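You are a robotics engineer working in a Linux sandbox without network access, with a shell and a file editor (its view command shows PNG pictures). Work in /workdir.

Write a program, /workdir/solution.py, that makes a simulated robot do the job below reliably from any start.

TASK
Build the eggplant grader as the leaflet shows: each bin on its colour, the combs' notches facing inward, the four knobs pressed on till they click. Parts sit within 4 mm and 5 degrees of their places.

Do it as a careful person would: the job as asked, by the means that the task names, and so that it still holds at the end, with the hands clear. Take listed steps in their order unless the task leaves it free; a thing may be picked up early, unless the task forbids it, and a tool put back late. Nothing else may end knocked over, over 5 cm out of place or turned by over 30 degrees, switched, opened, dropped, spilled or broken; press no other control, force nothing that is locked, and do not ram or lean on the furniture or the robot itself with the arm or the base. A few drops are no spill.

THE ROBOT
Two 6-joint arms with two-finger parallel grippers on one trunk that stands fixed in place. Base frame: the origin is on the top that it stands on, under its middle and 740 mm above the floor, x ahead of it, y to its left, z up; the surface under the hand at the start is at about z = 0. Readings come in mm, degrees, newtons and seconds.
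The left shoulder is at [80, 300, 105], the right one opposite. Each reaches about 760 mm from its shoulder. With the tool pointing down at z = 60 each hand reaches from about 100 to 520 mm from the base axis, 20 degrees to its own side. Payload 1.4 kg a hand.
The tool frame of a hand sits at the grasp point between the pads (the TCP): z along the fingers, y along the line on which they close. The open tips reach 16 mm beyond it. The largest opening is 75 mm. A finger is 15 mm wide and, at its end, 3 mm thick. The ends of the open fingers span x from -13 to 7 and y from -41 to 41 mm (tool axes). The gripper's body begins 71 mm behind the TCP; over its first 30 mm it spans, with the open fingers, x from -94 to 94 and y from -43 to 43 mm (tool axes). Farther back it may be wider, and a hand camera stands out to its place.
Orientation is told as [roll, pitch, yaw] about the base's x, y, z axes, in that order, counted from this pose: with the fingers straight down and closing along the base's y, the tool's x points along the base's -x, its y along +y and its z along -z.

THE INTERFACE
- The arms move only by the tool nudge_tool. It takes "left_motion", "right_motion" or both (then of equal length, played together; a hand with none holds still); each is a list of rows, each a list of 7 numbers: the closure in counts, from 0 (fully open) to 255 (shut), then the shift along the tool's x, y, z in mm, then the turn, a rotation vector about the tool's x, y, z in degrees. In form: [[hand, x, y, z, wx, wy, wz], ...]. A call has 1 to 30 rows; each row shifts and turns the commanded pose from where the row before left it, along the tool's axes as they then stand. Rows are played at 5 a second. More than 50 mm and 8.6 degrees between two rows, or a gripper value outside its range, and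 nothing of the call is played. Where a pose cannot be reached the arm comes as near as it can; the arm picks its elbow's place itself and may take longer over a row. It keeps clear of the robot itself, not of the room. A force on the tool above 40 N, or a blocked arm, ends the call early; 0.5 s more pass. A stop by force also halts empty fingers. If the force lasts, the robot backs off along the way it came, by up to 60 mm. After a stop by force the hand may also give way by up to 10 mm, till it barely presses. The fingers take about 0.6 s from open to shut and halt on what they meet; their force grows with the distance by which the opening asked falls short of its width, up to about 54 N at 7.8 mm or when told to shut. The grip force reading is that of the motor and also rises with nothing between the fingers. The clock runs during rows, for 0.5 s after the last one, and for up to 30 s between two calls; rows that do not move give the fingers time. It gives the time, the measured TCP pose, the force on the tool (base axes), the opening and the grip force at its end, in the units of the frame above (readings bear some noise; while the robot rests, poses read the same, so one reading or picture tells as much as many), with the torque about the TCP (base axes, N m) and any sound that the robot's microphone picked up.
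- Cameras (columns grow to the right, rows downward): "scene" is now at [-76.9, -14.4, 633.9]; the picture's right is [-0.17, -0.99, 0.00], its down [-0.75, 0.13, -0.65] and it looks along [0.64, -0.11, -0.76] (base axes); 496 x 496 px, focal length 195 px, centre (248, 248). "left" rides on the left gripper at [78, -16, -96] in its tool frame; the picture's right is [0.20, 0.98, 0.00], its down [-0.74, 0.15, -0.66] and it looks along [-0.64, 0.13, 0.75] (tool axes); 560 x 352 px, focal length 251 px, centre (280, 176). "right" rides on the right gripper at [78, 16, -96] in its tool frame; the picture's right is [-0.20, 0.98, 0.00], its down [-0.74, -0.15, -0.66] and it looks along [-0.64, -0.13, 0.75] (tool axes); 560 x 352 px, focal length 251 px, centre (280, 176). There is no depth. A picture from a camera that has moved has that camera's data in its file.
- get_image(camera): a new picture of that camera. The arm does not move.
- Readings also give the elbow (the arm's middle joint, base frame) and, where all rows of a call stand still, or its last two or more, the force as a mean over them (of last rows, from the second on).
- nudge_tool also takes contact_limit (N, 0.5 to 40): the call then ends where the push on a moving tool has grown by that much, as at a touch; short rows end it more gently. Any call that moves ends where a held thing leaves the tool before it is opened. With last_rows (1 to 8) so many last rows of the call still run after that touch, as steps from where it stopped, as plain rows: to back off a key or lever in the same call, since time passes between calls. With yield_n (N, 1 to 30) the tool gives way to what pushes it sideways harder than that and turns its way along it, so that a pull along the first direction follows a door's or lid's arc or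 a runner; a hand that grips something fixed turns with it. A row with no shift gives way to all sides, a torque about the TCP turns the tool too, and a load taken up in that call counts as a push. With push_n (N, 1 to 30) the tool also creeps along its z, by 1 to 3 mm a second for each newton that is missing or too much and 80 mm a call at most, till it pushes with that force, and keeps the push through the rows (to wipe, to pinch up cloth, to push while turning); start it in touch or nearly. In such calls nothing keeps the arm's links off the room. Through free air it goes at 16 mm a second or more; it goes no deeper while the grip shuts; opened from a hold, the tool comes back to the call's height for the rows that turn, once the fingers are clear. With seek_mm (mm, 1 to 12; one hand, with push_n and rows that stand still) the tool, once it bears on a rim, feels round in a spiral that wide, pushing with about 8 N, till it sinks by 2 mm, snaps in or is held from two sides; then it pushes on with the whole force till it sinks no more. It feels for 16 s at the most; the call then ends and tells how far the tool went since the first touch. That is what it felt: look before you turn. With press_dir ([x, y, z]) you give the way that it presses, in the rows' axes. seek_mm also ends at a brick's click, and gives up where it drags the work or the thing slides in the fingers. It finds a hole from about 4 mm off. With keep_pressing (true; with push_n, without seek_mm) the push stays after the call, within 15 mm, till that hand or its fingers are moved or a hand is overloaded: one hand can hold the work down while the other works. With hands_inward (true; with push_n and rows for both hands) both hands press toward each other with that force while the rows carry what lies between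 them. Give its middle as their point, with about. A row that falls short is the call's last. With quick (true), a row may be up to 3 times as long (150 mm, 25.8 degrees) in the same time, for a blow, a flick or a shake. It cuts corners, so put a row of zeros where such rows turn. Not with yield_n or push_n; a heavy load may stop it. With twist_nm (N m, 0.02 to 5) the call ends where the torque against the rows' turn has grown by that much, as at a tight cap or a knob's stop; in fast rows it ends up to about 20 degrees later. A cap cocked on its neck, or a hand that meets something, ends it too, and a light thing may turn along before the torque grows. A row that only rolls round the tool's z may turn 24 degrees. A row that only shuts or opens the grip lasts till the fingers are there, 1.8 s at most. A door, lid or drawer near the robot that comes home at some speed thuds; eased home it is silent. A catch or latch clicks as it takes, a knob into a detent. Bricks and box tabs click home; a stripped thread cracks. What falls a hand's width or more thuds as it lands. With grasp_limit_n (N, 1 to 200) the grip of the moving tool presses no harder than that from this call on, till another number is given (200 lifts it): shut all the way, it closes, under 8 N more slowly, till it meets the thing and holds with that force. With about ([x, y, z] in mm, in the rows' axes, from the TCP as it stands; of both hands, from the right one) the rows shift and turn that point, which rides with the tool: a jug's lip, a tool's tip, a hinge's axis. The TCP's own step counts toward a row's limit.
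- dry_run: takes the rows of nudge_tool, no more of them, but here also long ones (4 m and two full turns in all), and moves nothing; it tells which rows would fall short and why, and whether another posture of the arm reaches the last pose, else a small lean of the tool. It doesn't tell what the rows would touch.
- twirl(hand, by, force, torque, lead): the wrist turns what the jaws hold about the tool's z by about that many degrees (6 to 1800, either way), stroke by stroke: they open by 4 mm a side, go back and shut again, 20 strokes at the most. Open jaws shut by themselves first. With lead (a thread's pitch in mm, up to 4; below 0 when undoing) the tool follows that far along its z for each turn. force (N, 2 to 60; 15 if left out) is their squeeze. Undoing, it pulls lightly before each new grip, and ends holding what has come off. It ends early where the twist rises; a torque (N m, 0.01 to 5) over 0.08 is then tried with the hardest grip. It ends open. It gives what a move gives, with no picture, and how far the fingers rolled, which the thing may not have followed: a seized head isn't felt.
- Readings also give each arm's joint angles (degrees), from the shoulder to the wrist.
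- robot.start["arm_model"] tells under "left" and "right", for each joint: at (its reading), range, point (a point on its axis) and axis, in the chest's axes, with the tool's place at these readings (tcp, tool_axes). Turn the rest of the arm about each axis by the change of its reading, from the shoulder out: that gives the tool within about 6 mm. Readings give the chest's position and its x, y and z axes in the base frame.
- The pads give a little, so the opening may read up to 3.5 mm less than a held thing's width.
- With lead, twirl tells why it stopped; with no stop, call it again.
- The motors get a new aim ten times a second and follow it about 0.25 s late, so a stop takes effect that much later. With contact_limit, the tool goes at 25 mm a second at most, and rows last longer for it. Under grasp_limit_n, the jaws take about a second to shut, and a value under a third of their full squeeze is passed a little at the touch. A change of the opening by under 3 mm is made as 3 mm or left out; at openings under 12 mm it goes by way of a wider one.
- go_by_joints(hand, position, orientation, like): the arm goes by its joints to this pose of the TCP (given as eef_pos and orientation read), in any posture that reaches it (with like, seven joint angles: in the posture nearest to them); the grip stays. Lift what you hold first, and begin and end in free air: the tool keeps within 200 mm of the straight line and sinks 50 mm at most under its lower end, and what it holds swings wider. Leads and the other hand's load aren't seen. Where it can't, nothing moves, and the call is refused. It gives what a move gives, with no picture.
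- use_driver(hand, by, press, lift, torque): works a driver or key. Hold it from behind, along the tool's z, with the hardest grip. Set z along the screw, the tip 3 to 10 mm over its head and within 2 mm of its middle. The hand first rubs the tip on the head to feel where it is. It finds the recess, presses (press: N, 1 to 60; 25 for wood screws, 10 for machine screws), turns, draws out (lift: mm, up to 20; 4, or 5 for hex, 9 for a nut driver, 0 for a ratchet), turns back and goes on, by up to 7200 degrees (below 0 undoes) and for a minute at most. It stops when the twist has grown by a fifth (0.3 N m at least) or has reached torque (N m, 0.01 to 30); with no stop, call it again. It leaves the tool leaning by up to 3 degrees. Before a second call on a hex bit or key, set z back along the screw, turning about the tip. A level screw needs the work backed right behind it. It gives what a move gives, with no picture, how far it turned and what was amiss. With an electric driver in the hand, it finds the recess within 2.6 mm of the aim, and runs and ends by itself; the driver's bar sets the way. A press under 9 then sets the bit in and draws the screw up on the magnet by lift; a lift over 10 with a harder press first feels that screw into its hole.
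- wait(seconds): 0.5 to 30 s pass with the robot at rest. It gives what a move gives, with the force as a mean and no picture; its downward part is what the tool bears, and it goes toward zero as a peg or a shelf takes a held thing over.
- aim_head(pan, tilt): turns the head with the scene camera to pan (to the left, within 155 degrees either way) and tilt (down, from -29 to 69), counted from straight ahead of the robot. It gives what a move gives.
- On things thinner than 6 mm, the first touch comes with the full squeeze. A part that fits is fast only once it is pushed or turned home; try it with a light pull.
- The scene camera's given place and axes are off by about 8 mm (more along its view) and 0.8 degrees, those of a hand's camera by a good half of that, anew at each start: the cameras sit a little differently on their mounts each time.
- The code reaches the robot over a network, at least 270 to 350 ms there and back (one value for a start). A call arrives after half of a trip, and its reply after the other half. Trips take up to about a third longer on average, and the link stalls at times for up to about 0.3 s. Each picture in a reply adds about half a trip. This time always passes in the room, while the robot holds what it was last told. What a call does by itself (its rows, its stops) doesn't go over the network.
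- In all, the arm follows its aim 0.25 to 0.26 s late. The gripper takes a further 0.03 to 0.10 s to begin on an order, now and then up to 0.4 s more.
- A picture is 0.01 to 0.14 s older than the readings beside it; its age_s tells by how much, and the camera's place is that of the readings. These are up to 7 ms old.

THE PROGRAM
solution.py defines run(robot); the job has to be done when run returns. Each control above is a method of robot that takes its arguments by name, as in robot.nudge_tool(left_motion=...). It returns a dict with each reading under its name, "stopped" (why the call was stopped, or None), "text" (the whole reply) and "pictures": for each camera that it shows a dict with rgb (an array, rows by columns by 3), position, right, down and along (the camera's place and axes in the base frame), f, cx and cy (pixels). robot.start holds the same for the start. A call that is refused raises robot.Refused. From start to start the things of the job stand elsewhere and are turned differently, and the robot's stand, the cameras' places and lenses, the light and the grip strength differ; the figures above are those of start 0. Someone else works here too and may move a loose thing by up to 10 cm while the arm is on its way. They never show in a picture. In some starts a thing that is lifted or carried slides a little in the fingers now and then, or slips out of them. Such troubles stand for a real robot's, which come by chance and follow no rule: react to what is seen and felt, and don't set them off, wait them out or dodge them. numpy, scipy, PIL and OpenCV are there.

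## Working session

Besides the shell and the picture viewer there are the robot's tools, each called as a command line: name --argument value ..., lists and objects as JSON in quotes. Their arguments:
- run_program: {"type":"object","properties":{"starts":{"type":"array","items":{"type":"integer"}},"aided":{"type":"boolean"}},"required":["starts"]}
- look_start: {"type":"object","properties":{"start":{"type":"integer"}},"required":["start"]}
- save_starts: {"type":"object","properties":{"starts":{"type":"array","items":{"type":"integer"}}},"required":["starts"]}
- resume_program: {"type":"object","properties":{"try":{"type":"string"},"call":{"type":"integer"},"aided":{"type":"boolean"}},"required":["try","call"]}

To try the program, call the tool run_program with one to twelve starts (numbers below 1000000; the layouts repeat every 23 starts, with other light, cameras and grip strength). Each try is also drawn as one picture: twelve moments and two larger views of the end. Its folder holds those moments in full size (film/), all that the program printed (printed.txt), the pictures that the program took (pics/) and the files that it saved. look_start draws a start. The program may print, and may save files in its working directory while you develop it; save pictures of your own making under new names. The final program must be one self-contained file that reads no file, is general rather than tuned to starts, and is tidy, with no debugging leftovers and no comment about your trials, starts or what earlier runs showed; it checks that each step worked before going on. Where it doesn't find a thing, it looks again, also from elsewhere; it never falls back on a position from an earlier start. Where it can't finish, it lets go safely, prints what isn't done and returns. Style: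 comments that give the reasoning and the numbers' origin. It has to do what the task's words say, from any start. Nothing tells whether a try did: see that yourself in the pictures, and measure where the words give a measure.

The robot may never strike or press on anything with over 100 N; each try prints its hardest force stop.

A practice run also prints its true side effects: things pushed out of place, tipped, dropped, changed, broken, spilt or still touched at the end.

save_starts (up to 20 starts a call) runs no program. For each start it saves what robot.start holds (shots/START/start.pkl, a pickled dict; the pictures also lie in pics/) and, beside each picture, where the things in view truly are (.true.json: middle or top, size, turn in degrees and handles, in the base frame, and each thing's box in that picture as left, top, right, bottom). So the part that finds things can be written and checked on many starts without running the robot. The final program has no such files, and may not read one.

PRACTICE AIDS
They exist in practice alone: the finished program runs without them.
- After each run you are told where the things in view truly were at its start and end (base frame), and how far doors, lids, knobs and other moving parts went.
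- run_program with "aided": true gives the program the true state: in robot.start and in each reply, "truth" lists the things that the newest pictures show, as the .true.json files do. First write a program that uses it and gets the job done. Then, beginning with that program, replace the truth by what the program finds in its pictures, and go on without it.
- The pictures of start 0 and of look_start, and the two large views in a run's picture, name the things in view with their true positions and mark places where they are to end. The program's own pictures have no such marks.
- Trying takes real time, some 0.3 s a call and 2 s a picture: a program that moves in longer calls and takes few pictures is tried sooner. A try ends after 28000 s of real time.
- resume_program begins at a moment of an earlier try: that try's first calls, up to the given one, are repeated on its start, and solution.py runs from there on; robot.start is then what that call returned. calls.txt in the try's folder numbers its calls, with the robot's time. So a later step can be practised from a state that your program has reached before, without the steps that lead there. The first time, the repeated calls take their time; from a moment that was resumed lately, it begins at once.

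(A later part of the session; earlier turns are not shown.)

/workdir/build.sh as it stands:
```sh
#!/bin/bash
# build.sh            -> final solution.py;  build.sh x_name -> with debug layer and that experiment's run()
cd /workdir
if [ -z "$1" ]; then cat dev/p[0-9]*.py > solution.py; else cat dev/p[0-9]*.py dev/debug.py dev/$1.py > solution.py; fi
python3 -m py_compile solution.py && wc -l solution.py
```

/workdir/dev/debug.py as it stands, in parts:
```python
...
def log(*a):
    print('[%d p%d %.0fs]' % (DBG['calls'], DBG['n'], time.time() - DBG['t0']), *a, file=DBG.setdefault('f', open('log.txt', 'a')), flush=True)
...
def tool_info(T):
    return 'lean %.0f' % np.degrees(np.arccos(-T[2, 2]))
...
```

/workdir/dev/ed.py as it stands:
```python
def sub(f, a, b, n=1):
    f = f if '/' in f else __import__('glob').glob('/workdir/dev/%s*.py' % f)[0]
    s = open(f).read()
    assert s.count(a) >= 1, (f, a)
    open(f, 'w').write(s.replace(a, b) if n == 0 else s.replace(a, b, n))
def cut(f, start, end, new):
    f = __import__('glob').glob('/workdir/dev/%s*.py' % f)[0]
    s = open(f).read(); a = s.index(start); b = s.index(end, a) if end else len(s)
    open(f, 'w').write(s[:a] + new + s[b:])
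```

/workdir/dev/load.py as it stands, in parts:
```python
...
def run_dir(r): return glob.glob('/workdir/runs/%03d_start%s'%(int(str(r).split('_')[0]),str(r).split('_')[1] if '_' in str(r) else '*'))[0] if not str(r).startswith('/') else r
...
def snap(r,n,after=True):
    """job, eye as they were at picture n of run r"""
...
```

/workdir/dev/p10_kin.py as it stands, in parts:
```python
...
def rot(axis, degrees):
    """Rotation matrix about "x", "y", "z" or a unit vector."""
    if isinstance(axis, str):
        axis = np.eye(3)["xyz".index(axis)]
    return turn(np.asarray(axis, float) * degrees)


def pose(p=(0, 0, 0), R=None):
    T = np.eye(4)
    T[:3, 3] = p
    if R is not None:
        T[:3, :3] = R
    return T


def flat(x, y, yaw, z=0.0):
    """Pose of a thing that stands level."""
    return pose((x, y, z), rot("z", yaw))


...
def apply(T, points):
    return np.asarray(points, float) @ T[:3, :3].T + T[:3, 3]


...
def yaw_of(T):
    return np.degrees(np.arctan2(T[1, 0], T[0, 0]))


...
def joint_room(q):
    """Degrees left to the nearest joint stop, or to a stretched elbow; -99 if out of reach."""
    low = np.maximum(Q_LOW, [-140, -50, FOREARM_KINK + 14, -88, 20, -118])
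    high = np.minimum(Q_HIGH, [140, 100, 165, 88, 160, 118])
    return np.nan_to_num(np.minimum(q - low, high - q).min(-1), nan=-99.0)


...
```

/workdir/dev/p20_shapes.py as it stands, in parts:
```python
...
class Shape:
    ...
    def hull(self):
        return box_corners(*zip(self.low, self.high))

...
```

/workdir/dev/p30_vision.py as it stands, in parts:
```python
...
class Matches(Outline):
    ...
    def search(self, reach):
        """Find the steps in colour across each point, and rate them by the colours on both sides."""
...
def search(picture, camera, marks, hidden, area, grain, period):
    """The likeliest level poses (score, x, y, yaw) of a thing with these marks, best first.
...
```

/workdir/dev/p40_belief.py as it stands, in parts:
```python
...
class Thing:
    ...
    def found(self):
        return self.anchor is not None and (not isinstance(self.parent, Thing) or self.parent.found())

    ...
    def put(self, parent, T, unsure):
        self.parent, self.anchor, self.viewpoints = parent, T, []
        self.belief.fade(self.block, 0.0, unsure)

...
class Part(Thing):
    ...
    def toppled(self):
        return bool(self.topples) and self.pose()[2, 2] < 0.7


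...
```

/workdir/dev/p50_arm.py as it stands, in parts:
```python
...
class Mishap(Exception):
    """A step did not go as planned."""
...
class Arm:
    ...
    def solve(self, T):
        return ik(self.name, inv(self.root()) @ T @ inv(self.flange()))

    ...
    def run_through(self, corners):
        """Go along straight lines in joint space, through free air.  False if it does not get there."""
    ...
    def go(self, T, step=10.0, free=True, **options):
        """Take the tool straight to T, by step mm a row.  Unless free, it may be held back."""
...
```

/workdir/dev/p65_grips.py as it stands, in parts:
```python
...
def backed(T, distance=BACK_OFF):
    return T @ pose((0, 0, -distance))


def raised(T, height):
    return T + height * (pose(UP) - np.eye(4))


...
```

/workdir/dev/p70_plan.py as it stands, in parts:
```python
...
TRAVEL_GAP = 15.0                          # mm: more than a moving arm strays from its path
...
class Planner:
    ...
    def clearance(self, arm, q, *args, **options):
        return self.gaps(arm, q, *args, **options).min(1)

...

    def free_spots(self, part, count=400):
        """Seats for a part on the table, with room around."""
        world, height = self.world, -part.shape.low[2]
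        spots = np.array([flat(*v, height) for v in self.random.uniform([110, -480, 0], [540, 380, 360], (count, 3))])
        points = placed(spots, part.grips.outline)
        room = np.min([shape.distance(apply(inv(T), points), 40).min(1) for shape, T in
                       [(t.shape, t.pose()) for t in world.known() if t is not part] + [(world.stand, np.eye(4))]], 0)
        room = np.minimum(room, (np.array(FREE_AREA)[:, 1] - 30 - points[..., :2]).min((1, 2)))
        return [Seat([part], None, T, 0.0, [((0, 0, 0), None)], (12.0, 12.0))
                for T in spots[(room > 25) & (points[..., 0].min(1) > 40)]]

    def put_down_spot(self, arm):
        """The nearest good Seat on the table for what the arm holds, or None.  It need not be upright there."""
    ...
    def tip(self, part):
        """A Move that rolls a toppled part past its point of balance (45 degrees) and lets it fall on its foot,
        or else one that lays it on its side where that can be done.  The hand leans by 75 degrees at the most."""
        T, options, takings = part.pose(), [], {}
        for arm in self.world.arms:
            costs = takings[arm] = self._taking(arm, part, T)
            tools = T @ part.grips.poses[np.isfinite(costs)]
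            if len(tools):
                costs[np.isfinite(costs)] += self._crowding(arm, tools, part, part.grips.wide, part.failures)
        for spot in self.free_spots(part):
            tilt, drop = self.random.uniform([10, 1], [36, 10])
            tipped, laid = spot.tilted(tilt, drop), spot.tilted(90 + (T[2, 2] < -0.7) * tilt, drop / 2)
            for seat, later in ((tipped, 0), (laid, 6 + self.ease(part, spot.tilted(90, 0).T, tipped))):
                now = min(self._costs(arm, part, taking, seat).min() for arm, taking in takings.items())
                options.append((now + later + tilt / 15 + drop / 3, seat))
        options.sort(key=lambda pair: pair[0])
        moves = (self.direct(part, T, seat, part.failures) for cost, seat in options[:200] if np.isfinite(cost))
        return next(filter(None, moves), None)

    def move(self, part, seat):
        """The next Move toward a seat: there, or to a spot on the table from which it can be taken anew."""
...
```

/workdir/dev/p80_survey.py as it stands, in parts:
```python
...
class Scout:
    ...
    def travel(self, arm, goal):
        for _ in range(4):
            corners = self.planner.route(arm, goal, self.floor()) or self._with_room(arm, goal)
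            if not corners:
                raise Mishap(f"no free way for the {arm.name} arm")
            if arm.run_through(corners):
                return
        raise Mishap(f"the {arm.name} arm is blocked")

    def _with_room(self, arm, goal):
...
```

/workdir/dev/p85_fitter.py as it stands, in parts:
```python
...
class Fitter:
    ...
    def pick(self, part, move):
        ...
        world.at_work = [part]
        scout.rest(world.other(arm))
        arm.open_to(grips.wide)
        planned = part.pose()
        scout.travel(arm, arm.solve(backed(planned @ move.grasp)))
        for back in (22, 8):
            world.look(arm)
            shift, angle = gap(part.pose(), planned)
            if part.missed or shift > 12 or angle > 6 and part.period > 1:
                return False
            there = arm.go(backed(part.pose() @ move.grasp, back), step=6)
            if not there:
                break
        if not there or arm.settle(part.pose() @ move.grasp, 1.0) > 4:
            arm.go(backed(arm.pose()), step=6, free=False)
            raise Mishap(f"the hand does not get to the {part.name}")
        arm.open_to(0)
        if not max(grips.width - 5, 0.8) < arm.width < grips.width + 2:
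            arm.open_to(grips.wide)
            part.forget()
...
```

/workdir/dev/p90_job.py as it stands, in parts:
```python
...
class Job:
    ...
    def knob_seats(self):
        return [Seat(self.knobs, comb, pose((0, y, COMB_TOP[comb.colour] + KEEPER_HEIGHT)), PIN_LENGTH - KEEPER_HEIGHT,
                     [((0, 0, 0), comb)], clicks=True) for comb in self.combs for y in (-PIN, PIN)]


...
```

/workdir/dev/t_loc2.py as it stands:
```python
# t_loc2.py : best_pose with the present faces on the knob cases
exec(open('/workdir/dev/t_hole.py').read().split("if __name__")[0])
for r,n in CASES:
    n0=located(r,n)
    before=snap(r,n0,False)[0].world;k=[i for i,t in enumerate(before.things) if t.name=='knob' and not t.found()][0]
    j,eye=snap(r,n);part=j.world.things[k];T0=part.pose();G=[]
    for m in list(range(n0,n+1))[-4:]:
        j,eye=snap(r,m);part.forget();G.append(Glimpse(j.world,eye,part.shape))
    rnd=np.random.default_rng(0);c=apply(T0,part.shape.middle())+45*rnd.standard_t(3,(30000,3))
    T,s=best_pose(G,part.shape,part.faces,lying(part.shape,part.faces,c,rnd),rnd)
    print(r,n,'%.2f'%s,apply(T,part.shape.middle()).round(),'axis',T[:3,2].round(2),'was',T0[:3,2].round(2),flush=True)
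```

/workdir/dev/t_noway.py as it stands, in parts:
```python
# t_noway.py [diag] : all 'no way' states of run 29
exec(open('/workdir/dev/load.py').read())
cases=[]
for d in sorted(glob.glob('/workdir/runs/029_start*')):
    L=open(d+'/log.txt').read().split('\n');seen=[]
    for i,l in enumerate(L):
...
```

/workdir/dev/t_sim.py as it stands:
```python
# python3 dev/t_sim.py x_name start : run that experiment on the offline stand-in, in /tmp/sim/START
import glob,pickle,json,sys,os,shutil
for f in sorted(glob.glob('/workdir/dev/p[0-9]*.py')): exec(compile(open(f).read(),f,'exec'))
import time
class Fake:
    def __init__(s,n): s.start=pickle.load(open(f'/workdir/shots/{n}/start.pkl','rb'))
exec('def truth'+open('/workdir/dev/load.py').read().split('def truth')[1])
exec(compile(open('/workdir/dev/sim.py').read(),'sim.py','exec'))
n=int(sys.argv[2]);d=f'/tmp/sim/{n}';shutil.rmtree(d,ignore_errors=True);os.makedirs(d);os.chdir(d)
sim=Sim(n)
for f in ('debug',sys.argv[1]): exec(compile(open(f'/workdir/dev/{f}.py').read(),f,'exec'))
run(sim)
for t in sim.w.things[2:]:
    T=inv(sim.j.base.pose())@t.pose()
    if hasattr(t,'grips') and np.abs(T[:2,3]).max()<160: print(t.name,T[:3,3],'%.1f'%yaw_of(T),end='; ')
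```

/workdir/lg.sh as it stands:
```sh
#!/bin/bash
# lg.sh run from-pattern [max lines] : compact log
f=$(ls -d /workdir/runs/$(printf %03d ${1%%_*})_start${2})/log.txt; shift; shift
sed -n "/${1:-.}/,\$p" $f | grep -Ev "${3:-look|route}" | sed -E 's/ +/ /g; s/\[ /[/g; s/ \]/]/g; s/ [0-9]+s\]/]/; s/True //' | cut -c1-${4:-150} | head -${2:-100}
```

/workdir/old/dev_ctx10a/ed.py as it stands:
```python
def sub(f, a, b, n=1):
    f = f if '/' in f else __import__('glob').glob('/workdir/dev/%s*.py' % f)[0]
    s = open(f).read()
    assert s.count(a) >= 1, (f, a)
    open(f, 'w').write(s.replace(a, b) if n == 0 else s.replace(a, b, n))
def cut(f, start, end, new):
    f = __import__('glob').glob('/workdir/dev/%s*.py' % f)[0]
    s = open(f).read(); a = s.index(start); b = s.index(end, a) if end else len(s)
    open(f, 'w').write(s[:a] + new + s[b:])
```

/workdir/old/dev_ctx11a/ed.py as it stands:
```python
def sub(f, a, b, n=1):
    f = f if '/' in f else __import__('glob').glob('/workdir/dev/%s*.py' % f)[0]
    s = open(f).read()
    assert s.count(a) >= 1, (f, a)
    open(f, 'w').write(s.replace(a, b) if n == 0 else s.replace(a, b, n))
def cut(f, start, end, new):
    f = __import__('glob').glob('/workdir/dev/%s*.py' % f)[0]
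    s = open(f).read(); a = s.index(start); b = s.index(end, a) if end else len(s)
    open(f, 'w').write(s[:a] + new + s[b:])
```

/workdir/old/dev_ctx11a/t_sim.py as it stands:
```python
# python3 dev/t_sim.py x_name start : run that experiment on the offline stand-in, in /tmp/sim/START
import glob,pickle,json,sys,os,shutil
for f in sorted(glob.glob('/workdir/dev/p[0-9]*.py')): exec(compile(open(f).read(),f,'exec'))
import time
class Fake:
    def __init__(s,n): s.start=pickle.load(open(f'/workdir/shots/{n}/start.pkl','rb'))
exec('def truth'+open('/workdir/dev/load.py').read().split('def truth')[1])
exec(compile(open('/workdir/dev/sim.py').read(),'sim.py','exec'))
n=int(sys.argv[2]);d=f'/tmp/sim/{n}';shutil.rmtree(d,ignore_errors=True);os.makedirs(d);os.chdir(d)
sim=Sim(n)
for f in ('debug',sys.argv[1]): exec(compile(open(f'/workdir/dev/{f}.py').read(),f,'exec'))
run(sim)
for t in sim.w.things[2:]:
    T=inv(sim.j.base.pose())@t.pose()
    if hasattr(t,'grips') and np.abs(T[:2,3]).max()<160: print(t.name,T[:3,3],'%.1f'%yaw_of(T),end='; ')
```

```bash
cd /workdir && cat > /tmp/e6.py <<'EOF'
exec(open('/workdir/dev/ed.py').read())
sub('p70', '''        for spot in self.free_spots(part):
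            tilt, drop''', '''        for spot in self.free_spots(part, 8000 // len(part.grips.alike)):
            tilt, drop''')
sub('p70', "def free_spots(self, part, count=400):", "def free_spots(self, part, count):")
EOF
python3 /tmp/e6.py; OMP_NUM_THREADS=1 timeout 570 python3 dev/t_noway.py run keeper; cat > dev/t_flip.py <<'EOF'
# upside-down knobs: plan, and put-down spots for odd holds
exec(open('/workdir/dev/load.py').read())
for r,n in (('29_49',280),('29_52',337),('29_57',262)):
    j,eye=snap(r,n);w=j.world;pl=j.planner
    part=[t for t in j.knobs if t.found() and not t.parent and t.pose()[2,3]>2 or 0] or None
    L=[l for l in open(run_dir(r)+'/log.txt') if 'INSTALL' in l and ' p%d '%n in l][0];p=np.array(re.search(r'knob \[(.*?)\]',L)[1].split(),float)
    part=min((t for t in j.knobs if t.found()),key=lambda t:np.linalg.norm(t.pose()[:3,3]-p));part.failures=[]
    T=flat(*p[:2],30,18)@pose(R=rot('y',180));part.put(None,T,np.zeros(6))
    for k in range(3):
        t=time.time();m=pl.move(part,j.knob_seats()[0])
        print(r,m and '%s cost %.1f %s tilt %.0f low %.1f %s/%s'%(m.arm.name,m.cost,m.seat.pose()[:3,3].round(),np.degrees(np.arccos(m.seat.pose()[2,2])),apply(m.seat.pose(),part.shape.hull())[:,2].min(),tool_info(part.pose()@m.grasp),tool_info(m.seat.pose()@m.alike@m.grasp)),'%.0fs'%(time.time()-t),flush=True)
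        if not m or not part.toppled(): break
        tilt=np.degrees(np.arccos(m.seat.pose()[2,2]));S=m.seat.pose()
        part.put(None,flat(*S[:2,3],yaw_of(S),9.35)@pose(R=rot('y',-90)) if tilt>50 else flat(*S[:2,3],0),np.zeros(6))
for r,n in (('29_46',328),('29_48',234),('29_49',1651),('29_64',471),('29_48',1434)):
    j,eye=snap(r,n)
    for arm in j.world.arms:
        if arm.held:
            t=time.time();s=j.planner.put_down_spot(arm)
            print(r,n,arm.held.name,s and (s.T[:3,3].round(),'tilt %.0f low %.1f'%(np.degrees(np.arccos(s.T[2,2])),apply(s.T,arm.held.shape.hull())[:,2].min())),'%.0fs'%(time.time()-t))
EOF
OMP_NUM_THREADS=1 timeout 570 python3 dev/t_flip.py
```

```text
29_58 p194 keeper bar at [400. 326.   9.] up [ 0.39 -0.92 -0.01]: none x0 left cost 3.0 [428. 265.   9.] up 0.00 lean 8/lean 8 5s
29_67 p221 keeper bar at [293. 246.   9.] up [ 0.15 -0.99  0.  ]: none x0 left cost 18.1 [465. 179.   9.] up 0.83 lean 0/lean 56 5s
29_49 right cost 3.9 [ 353. -316.   15.] tilt 109 low 0.7 lean 38/lean 33 10s
29_49 right cost 4.4 [ 398. -281.    4.] tilt 19 low 1.2 lean 30/lean 41 7s
29_49 right cost 2.3 [255.  73. 132.] tilt 0 low 131.6 lean 30/lean 30 0s
29_52 right cost 3.3 [499.   4.  18.] tilt 115 low 1.8 lean 23/lean 43 7s
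29_52 right cost 4.4 [ 356. -456.    5.] tilt 22 low 1.4 lean 38/lean 31 8s
29_52 right cost 2.3 [206.  26. 132.] tilt 0 low 131.6 lean 38/lean 37 0s
29_57 right cost 3.3 [224. 299.  17.] tilt 116 low 0.7 lean 23/lean 42 11s
29_57 left cost 5.7 [344. 340.   6.] tilt 28 low 1.2 lean 23/lean 44 7s
29_57 left cost 2.2 [410.  38. 132.] tilt 0 low 132.0 lean 30/lean 30 0s
29_46 328 knob (array([ 401., -421.,    8.]), 'tilt 60 low 0.0') 0s
29_48 234 knob (array([ 307., -477.,    6.]), 'tilt 25 low 2.1') 0s
29_49 1651 knob (array([144., -16.,   8.]), 'tilt 25 low 4.2') 0s
29_64 471 knob None 0s
29_48 1434 knob (array([152., -32.,   8.]), 'tilt 25 low 4.5') 0s
```

```bash
cd /workdir && sed -i "s/^CHANCE = .*/CHANCE = {'bin': 0.03, 'comb': 0.03, 'rod': 0.1, 'bar': 0.4, 'knob': 0.55}/" dev/x_stress.py
(OMP_NUM_THREADS=1 timeout 570 python3 dev/t_sim.py x_all 9 > /tmp/s1.txt 2>&1 &  OMP_NUM_THREADS=1 timeout 570 python3 dev/t_sim.py x_stress 3 > /tmp/s2.txt 2>&1; wait); tail -8 /tmp/s1.txt /tmp/s2.txt | cut -c1-200
```

```text
tail: option used in invalid context -- 8
```

```bash
cd /workdir && for f in /tmp/s1.txt /tmp/s2.txt; do tail -n 8 $f | cut -c1-200; done; cat dev/t_sim.py | head -30
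```

```text
    self.fill(seats)
    ~~~~~~~~~^^^^^^^
  File "/workdir/dev/p90_job.py", line 108, in fill
    raise Mishap("too many tries have failed")
Mishap: too many tries have failed

calls 213 pics 70 clicks 0 374s
yellow bin [-91.2   0.4  12. ] -180.0; orange bin [-30.2   0.2  12.3] 180.0; red bin [29.9  0.5 12.3] -0.0; blue bin [91.1 -0.2 12. ] 180.0; knob [ 140.6 -157.3    0. ] 104.7; 
dropped the knob (lift); trying anew
dropped the yellow bin (travel 0.68); trying anew
the white comb is not in its place
dropped the knob (lift); trying anew
dropped the knob (travel 0.44); trying anew
dropped the knob (lift); trying anew
DONE [] calls 838 pics 276 clicks 4 305s
yellow bin [-91.    0.9  11.8] 0.0; orange bin [-30.2  -0.2  11.4] -0.2; red bin [30.7  0.  12.3] -0.2; blue bin [91.   0.4 11.8] -0.1; green comb [-139.8   -2.2   10.2] -0.2; white comb [139.9  -0.9 
# python3 dev/t_sim.py x_name start : run that experiment on the offline stand-in, in /tmp/sim/START
import glob,pickle,json,sys,os,shutil
for f in sorted(glob.glob('/workdir/dev/p[0-9]*.py')): exec(compile(open(f).read(),f,'exec'))
import time
class Fake:
    def __init__(s,n): s.start=pickle.load(open(f'/workdir/shots/{n}/start.pkl','rb'))
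exec('def truth'+open('/workdir/dev/load.py').read().split('def truth')[1])
exec(compile(open('/workdir/dev/sim.py').read(),'sim.py','exec'))
n=int(sys.argv[2]);d=f'/tmp/sim/{n}';shutil.rmtree(d,ignore_errors=True);os.makedirs(d);os.chdir(d)
sim=Sim(n)
for f in ('debug',sys.argv[1]): exec(compile(open(f'/workdir/dev/{f}.py').read(),f,'exec'))
run(sim)
for t in sim.w.things[2:]:
    T=inv(sim.j.base.pose())@t.pose()
    if hasattr(t,'grips') and np.abs(T[:2,3]).max()<160: print(t.name,T[:3,3],'%.1f'%yaw_of(T),end='; ')
```

```bash
cd /workdir && head -n 30 /tmp/s1.txt | cut -c1-160 | uniq -c; grep -E "INSTALL|MISHAP| move |LOCATED|route.*None" /tmp/sim/9/log.txt | sed -E 's/ +/ /g' | cut -c1-150 | head -50
```

```text
     16 no free way for the right arm; trying anew
      1 the right arm cannot be drawn in; trying anew
     11 no free way for the right arm; trying anew
      1 Traceback (most recent call last):
      1   File "x_all", line 18, in run
[76 p28 34s] INSTALL blue bin [ 528.4 -409.7 -0.1] -> [213.4 97.8 12. ]
[76 p28 34s] move right cost 1.1 direct lean 2 grasp [26.4 0. 30. ] lean 2
[102 p36 41s] INSTALL red bin [ 227.9 -465.1 -0. ] -> [214.9 37.2 12. ]
[102 p36 41s] move right cost 0.1 direct lean 2 grasp [-26.4 0. 30. ] lean 2
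[127 p44 47s] INSTALL orange bin [ 282.7 -210.8 -0.1] -> [216.3 -23.5 12. ]
[127 p44 47s] move right cost 0.0 direct lean 2 grasp [-26.4 0. 30. ] lean 2
[151 p52 54s] INSTALL yellow bin [ 267.1 -315.9 -0. ] -> [217.6 -84.2 12. ]
[151 p52 54s] move right cost 1.8 direct lean 2 grasp [-26.4 0. 30. ] lean 2
[178 p61 61s] INSTALL green comb [271.1 285.3 8.2] -> [ 218.7 -132.2 12. ]
[178 p61 65s] move left cost 7.9 via [ 391.7 -122.7] lean 30 grasp [ 0. -20. 84.2] lean 30
[206 p68 70s] INSTALL green comb [ 389.3 -116.8 -0.3] -> [ 218.6 -132.3 12. ]
[206 p68 70s] move right cost 0.3 direct lean 23 grasp [ 0. 0. 84.2] lean 23
[213 p70 72s] INSTALL green comb [ 388.6 -129. -0.4] -> [ 218.6 -132.3 12. ]
[213 p70 72s] move right cost 0.3 direct lean 22 grasp [ 0. 0. 84.2] lean 23
[213 p70 74s] route right None [ 386.9 -151.3 134.3]
[213 p70 75s] route right None [ 386.9 -151.3 134.3]
[213 p70 77s] route right None [ 386.9 -151.3 134.3]
[213 p70 78s] route right None [ 386.9 -151.3 134.3]
[213 p70 79s] route right None [ 386.9 -151.3 134.3]
[213 p70 79s] MISHAP no free way for the right arm
[213 p70 79s] INSTALL green comb [ 388.6 -129. -0.4] -> [ 218.6 -132.3 12. ]
[213 p70 79s] move right cost 1.8 direct lean 45 grasp [ 0. 10. 84.2] lean 45
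[213 p70 80s] route right None [ 386. -178.9 122.6]
[213 p70 82s] route right None [ 386. -178.9 122.6]
[213 p70 83s] route right None [ 386. -178.9 122.6]
[213 p70 84s] route right None [ 386. -178.9 122.6]
[213 p70 86s] route right None [ 386. -178.9 122.6]
[213 p70 86s] MISHAP no free way for the right arm
[213 p70 86s] INSTALL green comb [ 388.6 -129. -0.4] -> [ 218.6 -132.3 12. ]
[213 p70 86s] move right cost 2.9 direct lean 7 grasp [ 0. 30. 84.2] lean 8
[213 p70 87s] route right None [ 386.2 -167.6 138. ]
[213 p70 89s] route right None [ 386.2 -167.6 138. ]
[213 p70 90s] route right None [ 386.2 -167.6 138. ]
[213 p70 91s] route right None [ 386.2 -167.6 138. ]
[213 p70 93s] route right None [ 386.2 -167.6 138. ]
[213 p70 93s] MISHAP no free way for the right arm
[213 p70 93s] INSTALL green comb [ 388.6 -129. -0.4] -> [ 218.6 -132.3 12. ]
[213 p70 93s] move right cost 3.0 direct lean 7 grasp [ 0. 0. 84.2] lean 8
[213 p70 94s] route right None [ 387.4 -137.6 137.9]
[213 p70 95s] route right None [ 387.4 -137.6 137.9]
[213 p70 97s] route right None [ 387.4 -137.6 137.9]
[213 p70 98s] route right None [ 387.4 -137.6 137.9]
[213 p70 99s] route right None [ 387.4 -137.6 137.9]
[213 p70 99s] MISHAP no free way for the right arm
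[213 p70 99s] INSTALL green comb [ 388.6 -129. -0.4] -> [ 218.6 -132.3 12. ]
[213 p70 99s] move right cost 4.8 direct lean 45 grasp [ 0. 10. 84.2] lean 45
[213 p70 101s] route right None [ 386. -178.9 122.6]
[213 p70 102s] route right None [ 386. -178.9 122.6]
[213 p70 104s] route right None [ 386. -178.9 122.6]
[213 p70 105s] route right None [ 386. -178.9 122.6]
```

```bash
cd /workdir && cat > /tmp/e7.py <<'EOF'
exec(open('/workdir/dev/ed.py').read())
sub('p80', '''            if not corners:
                raise Mishap(f"no free way for the {arm.name} arm")
            if arm.run_through(corners):
                return
        raise Mishap(f"the {arm.name} arm is blocked")
''', '''            if not corners and not self._get_clear(arm):
                raise Mishap(f"no free way for the {arm.name} arm")
            if corners and arm.run_through(corners):
                return
        raise Mishap(f"the {arm.name} arm is blocked")

    def _get_clear(self, arm):
        """Draw the hand back or up from a spot that is too tight to set out from.  False if that would not help."""
        tools = np.array([raised(backed(arm.pose(), back), up) for up in (0, 30) for back in (0, 30)])
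        q = arm.solve(tools)
        room = np.minimum(self.planner.clearance(arm, np.nan_to_num(q)), TRAVEL_GAP)
        best = np.where(joint_room(q) > 1, room - [0, 2, 2, 4], -99).argmax()
        return best > 0 and arm.go(tools[best], step=6, free=False)
''')
sub('p85', '''            if part.missed or shift > 12 or angle > 6 and part.period > 1:
                return False
''', '''            if part.missed or shift > 12 or angle > 6 and part.period > 1:
                arm.go(backed(planned @ move.grasp), step=6, free=False)
                return False
''')
EOF
python3 /tmp/e7.py; (OMP_NUM_THREADS=1 timeout 570 python3 dev/t_sim.py x_all 9 > /tmp/s1.txt 2>&1 &  OMP_NUM_THREADS=1 timeout 570 python3 dev/t_sim.py x_all 11 > /tmp/s2.txt 2>&1; wait); for f in /tmp/s1.txt /tmp/s2.txt; do uniq -c $f | tail -n 8  | cut -c1-200; done
```

```text
      1 DONE [] calls 685 pics 227 clicks 4 276s
      1 yellow bin [-91.2   0.4  12. ] -180.0; orange bin [-30.2   0.2  12.3] 180.0; red bin [29.9  0.5 12.3] -0.0; blue bin [91.1 -0.2 12. ] 180.0; green comb [-140.6    2.1   10.3] 0.0; white comb [
```

```bash
cd /workdir && grep -E "INSTALL|MISHAP| move |LOCATED|route.*None|REPOST" /tmp/sim/11/log.txt | sed -E 's/ +/ /g' | cut -c1-140 | tail -n 30; tail -n 3 /tmp/sim/11/log.txt | cut -c1-150
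```

```text
[563 p194 258s] LOCATED green comb 
[563 p194 258s] INSTALL green comb [441.6 -65.4 5.1] -> [446.3 -70.6 12.1]
[563 p194 258s] move left cost 3.6 direct lean 28 grasp [ 0. -10. 84.2] lean 30
[605 p207 276s] REPOST True
[636 p218 299s] LOCATED green comb 
[636 p218 299s] INSTALL green comb [443. -65.9 5.6] -> [446.7 -70.4 12.1]
[636 p218 299s] move left cost 3.6 direct lean 29 grasp [ 0. -10. 84.2] lean 30
[689 p236 337s] LOCATED green comb 
[689 p236 337s] INSTALL green comb [441.3 -64.1 2.2] -> [446.9 -70.3 12.1]
[689 p236 337s] move left cost 3.6 direct lean 28 grasp [ 0. -10. 84.2] lean 30
[751 p255 377s] LOCATED green comb 
[751 p255 377s] INSTALL green comb [442.1 -64.9 4.8] -> [447. -70.2 12.1]
[751 p255 377s] move left cost 3.6 direct lean 29 grasp [ 0. -10. 84.2] lean 30
[791 p268 391s] REPOST True
[824 p281 417s] LOCATED green comb 
[824 p281 417s] INSTALL green comb [442.4 -64.9 4.4] -> [447.1 -70.1 12.1]
[824 p281 417s] move left cost 3.6 direct lean 29 grasp [ 0. -10. 84.2] lean 30
[891 p302 453s] LOCATED green comb 
[891 p302 453s] INSTALL green comb [442.7 -64.9 6.3] -> [447. -70.1 12.1]
[891 p302 453s] move left cost 3.6 direct lean 29 grasp [ 0. -10. 84.2] lean 30
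[936 p315 468s] REPOST True
[969 p328 493s] LOCATED green comb 
[969 p328 493s] INSTALL green comb [442.3 -64.3 3.7] -> [447.4 -70. 12.1]
[969 p328 493s] move left cost 3.6 direct lean 29 grasp [ 0. -10. 84.2] lean 30
[1020 p345 523s] LOCATED green comb 
[1020 p345 523s] INSTALL green comb [441.3 -65.2 3.2] -> [447.3 -70. 12.1]
[1020 p345 523s] move left cost 3.6 direct lean 28 grasp [ 0. -10. 84.2] lean 30
[1077 p362 555s] LOCATED green comb 
[1077 p362 555s] INSTALL green comb [444.5 -65. 7.6] -> [447.4 -69.9 12.1]
[1077 p362 555s] move left cost 3.6 direct lean 29 grasp [ 0. -10. 84.2] lean 30
[1111 p373 567s]    ENDS IN 1 [-0.7  3.3 16.9 -0.5  3.  25.4]
[1112 p373 567s]     go left True err [ 0.1 -0.7  1.3 -0.1 -0.2 -0.1] F [0. 0. 0.] w 14.5
[1113 p373 567s]     go left True err [-0.6  0.7  2.7 -0.1 -0.1 -0. ] F [0. 0. 0.] w 14.5
```

```bash
cd /workdir && sed -n '/INSTALL green/,$p' /tmp/sim/11/log.txt | sed -E 's/ +/ /g; s/\[ /[/g; s/ \]/]/g; s/ [0-9]+s\]/]/; s/True //' | grep -v " go " | cut -c1-140 | head -n 40; cat dev/sim.py | head -80
```

```text
[159 p55] INSTALL green comb [319. 150.1 8.2] -> [445.4 -70.8 12.]
[159 p55] move left cost 0.6 direct lean 30 grasp [0. -10. 84.2] lean 30
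[159 p55] route right 1 [290.6 -300. 264.3]
[161 p55] route left 1 [276.3 162.2 142.7]
[163 p56] look left leaflet base yellowb orangeb greenco whiteco rod rod rod rod keeperb keeperb 
[165 p57] look left leaflet base yellowb greenco whiteco rod rod rod rod keeperb keeperb 
[168 p57] held width 14.5 [-0.1 -0.2 -0.2 0. -0. -0.1]
[170 p58] look left leaflet base yellowb greenco whiteco rodrest rod rod rod rod keeperb keeperb 
[170 p58] route left 3 [433.9 -51.1 167.]
[172 p59] look left leaflet base yellowb orangeb redbin greenco knob knob knob knob 
[173 p59] route right 1 [288.4 -45.6 123.5]
[175 p60] look right leaflet base yellowb orangeb redbin bluebin greenco rod rod 
[177 p61] look left leaflet base yellowb orangeb redbin greenco knob knob knob knob 
[178 p62] look right leaflet base yellowb orangeb redbin bluebin greenco rod rod 
[185 p63] look right leaflet base yellowb orangeb redbin bluebin greenco rod rod 
[185 p63] hover 0 aim [0. 2.5 22.] is [-0.3 2. 23.4 -0.1 1.8 31.9]
[187 p64] look right leaflet base yellowb orangeb redbin bluebin greenco rod rod 
[187 p64] ENDS IN 0 [-0.3 2.1 18.1 -0. 1.9 26.]
[189 p65] look right leaflet base yellowb orangeb redbin bluebin greenco rod rod 
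[189 p65] hover 0 aim [0.5 2.5 22.] is [0.5 2.9 23. 0.4 2.6 31.9]
[191 p66] look right leaflet base yellowb orangeb redbin bluebin greenco rod rod 
[191 p66] ENDS IN 0 [0.8 2.3 18. 0.7 2.1 25.9]
[193 p67] look right leaflet base yellowb orangeb redbin bluebin greenco rod rod 
[193 p67] hover 0 aim [-0.8 2.5 22.] is [-0.4 3. 22.9 -0.9 2.8 31.9]
[195 p68] look right leaflet base yellowb orangeb redbin bluebin greenco rod rod 
[195 p68] ENDS IN 0 [-0.2 2.6 18. -0.7 2.4 26.1]
[195 p68] route right 1 [367.1 -168.8 161.5]
[197 p68] REPOST True
[198 p69] look right leaflet base yellowb orangeb redbin bluebin greenco knob 
[202 p70] look right leaflet base yellowb orangeb redbin bluebin greenco knob 
[202 p70] hover 0 aim [0. 2.5 22.] is [0.2 2.5 23. 0. 2.3 31.7]
[204 p71] look right leaflet base yellowb orangeb redbin bluebin greenco knob 
[204 p71] ENDS IN 0 [0.8 1. 19.8 0.5 0.9 26.9]
[207 p72] look right leaflet base yellowb orangeb redbin bluebin greenco knob 
[209 p73] look right leaflet base yellowb orangeb redbin bluebin greenco knob 
[209 p73] hover 0 aim [-0.2 2.5 22.] is [0.1 2.3 23.1 -0. 2.1 31.7]
[211 p74] look right leaflet base yellowb orangeb redbin bluebin greenco knob 
[211 p74] ENDS IN 0 [0.3 1.9 18.5 0.2 1.7 26.2]
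[213 p75] look right leaflet base yellowb orangeb redbin bluebin greenco knob 
[213 p75] hover 0 aim [-0.8 2.5 22.] is [-0.9 1.9 23. -0.7 1.7 31.5]
# offline stand-in for the robot: kinematics + own renderer, no physics.  exec after load.py
COL={'table':(125,128,126),'wood':(150,112,70),'yellow':(190,160,30),'orange':(190,90,30),'red':(170,40,45),'blue':(35,85,170),'green':(35,110,55),'white':(215,212,205),'black':(50,50,52),'steel':(220,222,222),'brown':(70,55,40),'robot':(20,20,22)}
COLS=np.array([COL[p] for p in PAINTS],float)
def true_layout(n):
    j=Job(Fake(n));w=j.world
    if os.path.exists(f'/workdir/layouts/{n%23}.pkl'):
        s=pickle.load(open(f'/workdir/layouts/{n%23}.pkl','rb'));own=w.things
        for t,T in zip(w.things,s): t.parent=None;t.anchor=T
        return j
    T=truth(n);get=lambda name:[t for t in T if t['name']==name]
    P=lambda t,d=0,z=0:flat(*t['centre'][:2],t['yaw']+d,z);Z=np.zeros(6)
    w.find(w.head,w.things[0]);w.belief.P*=0
    j.base.put(None,P(get('grader base')[0]),Z)
    for b,t in zip(j.bins,get('size bin')): b.put(None,P(t,0 if 0 else 0)@flat(0,0,0),Z)
    a,b=get('tall comb')[0],get('short comb')[0];c=(np.array(a['centre'])+b['centre'])/2;d=np.array(b['centre'])-a['centre']
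    j.combs[0].parent.put(None,flat(c[0],c[1],np.degrees(np.arctan2(d[1],d[0]))),Z)
    r=np.array([t['centre'] for t in get('grading rod')]);r=r[r[:,0].argsort()];d=unit(r[-1]-r[0]);c=r[0]+46.2*d
    j.rods[0].parent.put(None,flat(c[0],c[1],np.degrees(np.arctan2(d[1],d[0]))),Z)
    for b,t in zip(j.keepers,get('keeper bar')): b.put(None,P(t),Z)
    for b,t in zip(j.knobs,get('push knob')): b.put(None,P(t),Z)
    for t in w.things:
        if not t.found(): t.put(None,j.planner.free_spots(t,2000)[0].T,Z)
    for t in w.things:
        if t.parent: t.attach(None)
    return j
class Sim:
    class Refused(Exception): pass
    def __init__(s,n,err=1.0):
        s.start=Fake(n).start;s.j=true_layout(n);s.w=s.j.world;s.rng=np.random.default_rng(n);s.head=s.start['pictures']['scene']
        for a in s.w.arms:
            s.w.belief.x[a.offset]=err*s.rng.normal(size=6)*1.5;s.w.belief.x[a.mount]=err*s.rng.normal(size=6)*[2,2,4,.4,.4,.4];a.cmd=read_pose(s.start,a.name)
        s.w.belief.x[s.w.head.mount]=err*s.rng.normal(size=6)*[5,5,7,.6,.6,.6];s.worst=99
    def arm(s,h): return s.w.arms[HANDS.index(h)]
    def reply(s,text=''):
        r={'stopped':None,'text':text+'heard: snap'*any(a.lift<-15 for a in DBG['world'].arms),'pictures':{}}
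        for a in s.w.arms:
            T=fk(a.name,a.read);r[a.name+'_eef_pos']=T[:3,3];r[a.name+'_orientation']=Rotation.from_matrix(T[:3,:3]@DOWN).as_euler('xyz',degrees=True)
            r[a.name+'_joint angles']=np.zeros(7);r[a.name+'_width']=a.width;r[a.name+'_wrist_force']=[0,0,0]
        return r
    def step(s,a):
        q=ik(a.name,a.cmd)
        if np.isnan(q).any() or (q<Q_LOW).any() or (q>Q_HIGH).any(): a.cmd=fk(a.name,a.read);return False
        lag=np.array(FRICTION_LAG)+s.rng.normal(size=6)*0.05
        a.read=np.clip(a.read,q-lag,q+lag);a.moments=weight_moments(a.name,a.read);return True
    def nudge_tool(s,left_motion=None,right_motion=None,**k):
        a=s.arm('left' if left_motion else 'right');rows=left_motion or right_motion;assert len(rows)<=30
        for row in rows:
            assert np.linalg.norm(row[1:4])<=50 and np.linalg.norm(row[4:])<=8.6 and 0<=row[0]<=255
            a.cmd=a.cmd@twist(np.array(row[1:]))
            if not s.step(a): return s.reply('out of reach')
            want=75*(1-row[0]/255)
            if a.held and want>a.held.grips.width: a.held.attach(None);a.held=None
            if not a.held and want<a.width-1:
                for t in s.w.things:
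                    if hasattr(t,'grips') and want<t.grips.width and t.shape.distance(apply(inv(t.pose())@a.pose(),[(0,0,PINCH)]),9)[0]<2.5:
                        t.attach(a);a.held=t;break
            a.width=a.held.grips.width-1.5 if a.held else want
        return s.reply()
    def go_by_joints(s,hand,position,orientation):
        a=s.arm(hand);a.cmd=pose(position,Rotation.from_euler('xyz',orientation,degrees=True).as_matrix()@DOWN);s.step(a);return s.reply()
    def wait(s,seconds): return s.reply()
    def get_image(s,camera):
        w=s.w;eye=w.head if camera=='scene' else s.arm(camera);p=eye.picture;C=eye.camera()
        rays=p.rays(np.stack(np.meshgrid(np.arange(p.width),np.arange(p.height)),-1)).reshape(-1,3)
        depth,paint,normal,owner=cast(list(zip(w._shapes(),inv(C)@w._poses())),rays)
        n=normal@C[:3,:3].T;n[owner<0]=UP
        rgb=COLS[paint]*(0.72+0.28*n[:,2]+0.1*n[:,0]+0.08*n[:,1])[:,None]
        hit=np.nonzero(owner==0)[0];L=apply(inv(w.things[0].pose())@C,rays[hit]*depth[hit,None])
        rgb[hit[(np.abs(wrap(L[:,1]-51,102))<35)&(np.abs(wrap(L[:,2]/.866-55,128))<25)&(L[:,2]<200)]]=(120,70,50)
        rgb=rgb.reshape(p.height,p.width,3).astype(np.float32)
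        for b in w.blinds(eye):
            if b[2]>b[3]: cv2.fillConvexPoly(rgb,p.silhouette(b[:3]+0.8*b[3]*BALL_CORNERS),(30,30,30))
        rgb=(cv2.GaussianBlur(rgb,(0,0),0.8)+s.rng.normal(size=rgb.shape)*2).clip(0,255).astype(np.uint8)
        G=p.camera if camera=='scene' else fk(camera,eye.read)@eye.given_mount
        return {'text':'','stopped':None,'pictures':{camera:dict(rgb=rgb,position=G[:3,3],right=G[:3,0],down=G[:3,1],along=G[:3,2],f=p.f,cx=p.centre[0]+.5,cy=p.centre[1]+.5)}}
```

```bash
cd /workdir && sed -n '/INSTALL green/,$p' /tmp/sim/11/log.txt | sed -E 's/ +/ /g; s/\[ /[/g; s/ \]/]/g; s/ [0-9]+s\]/]/; s/True //' | grep -E " go |ENDS" | cut -c1-100 | sed -n 6,22p; ./lg.sh 29 57 "INSTALL green" 60 "look|route|TRUE|guess" 110 | grep -E "ENDS|INSTALL|hover" | head
```

```text
[179 p62] go left err [0.3 -1.1 5.1 -0.6 -0.6 -0.1] F [0. 0. 0.] w 14.5
[180 p62] go left err [0. -0.6 2.3 -0.3 -0.3 -0.1] F [0. 0. 0.] w 14.5
[181 p62] go left err [0.1 -0.6 1.6 -0.2 -0.2 -0.1] F [0. 0. 0.] w 14.5
[182 p62] go left err [0.1 -0.6 1.6 -0.2 -0.2 -0.1] F [0. 0. 0.] w 14.5
[183 p62] go left err [0. -0.5 1.6 -0.2 -0.2 -0.1] F [0. 0. 0.] w 14.5
[184 p62] go left err [-0.2 -0.3 1.1 -0.1 -0.1 -0.1] F [0. 0. 0.] w 14.5
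[186 p63] go left err [-0.4 -0. 3.4 -0.3 -0.3 -0.1] F [0. 0. 0.] w 14.5
[187 p64] ENDS IN 0 [-0.3 2.1 18.1 -0. 1.9 26.]
[188 p64] go left err [-0.2 0.4 0.9 -0. -0. 0.] F [0. 0. 0.] w 14.5
[190 p65] go left err [-0.1 0.4 3.4 -0.3 -0.3 0.] F [0. 0. 0.] w 14.5
[191 p66] ENDS IN 0 [0.8 2.3 18. 0.7 2.1 25.9]
[192 p66] go left err [-0.2 0.5 0.9 0. -0. 0.1] F [0. 0. 0.] w 14.5
[194 p67] go left err [-0.2 0.5 3.5 -0.2 -0.3 0.1] F [0. 0. 0.] w 14.5
[195 p68] ENDS IN 0 [-0.2 2.6 18. -0.7 2.4 26.1]
[199 p69] go left err [0.1 0.5 0.8 0. -0.1 0.1] F [0. 0. 0.] w 14.5
[200 p69] go left err [0.1 0.5 0.8 0. -0.1 0.1] F [0. 0. 0.] w 14.5
[201 p69] go left err [0. 0.2 0.9 -0.1 -0. 0.1] F [0. 0. 0.] w 14.5
[232 p75] INSTALL green comb [312.5 169.1 8.] -> [449. -46.8 12.]
[257 p82] INSTALL green comb [311.1 168.7 9.] -> [449.7 -46.4 11.8]
[292 p91] hover 0 aim [0. 2.5 22.] is [0.9 3. 22.7 0.7 2.7 31.5]
[294 p92] ENDS IN 1 [0.3 2.5 11.9 0.4 2.2 21.8]
[297 p93] ENDS IN 2 [0.2 0. 5.3 0.8 -0.1 10.4]
[305 p95] INSTALL white comb [307.5 115.3 8.2] -> [198.8 -167.1 11.9]
```

```bash
cd /workdir && sed -i "s/^run(sim)/_b=begin\ndef begin(*a):\n    j=_b(*a)\n    for t in j.world.things:\n        if hasattr(t,'grips'): t.grips.weight=0.0\n    return j\nrun(sim)/" dev/t_sim.py && ./build.sh x_stress && wc -l solution.py
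```

```text
3205 solution.py
3205 solution.py
```

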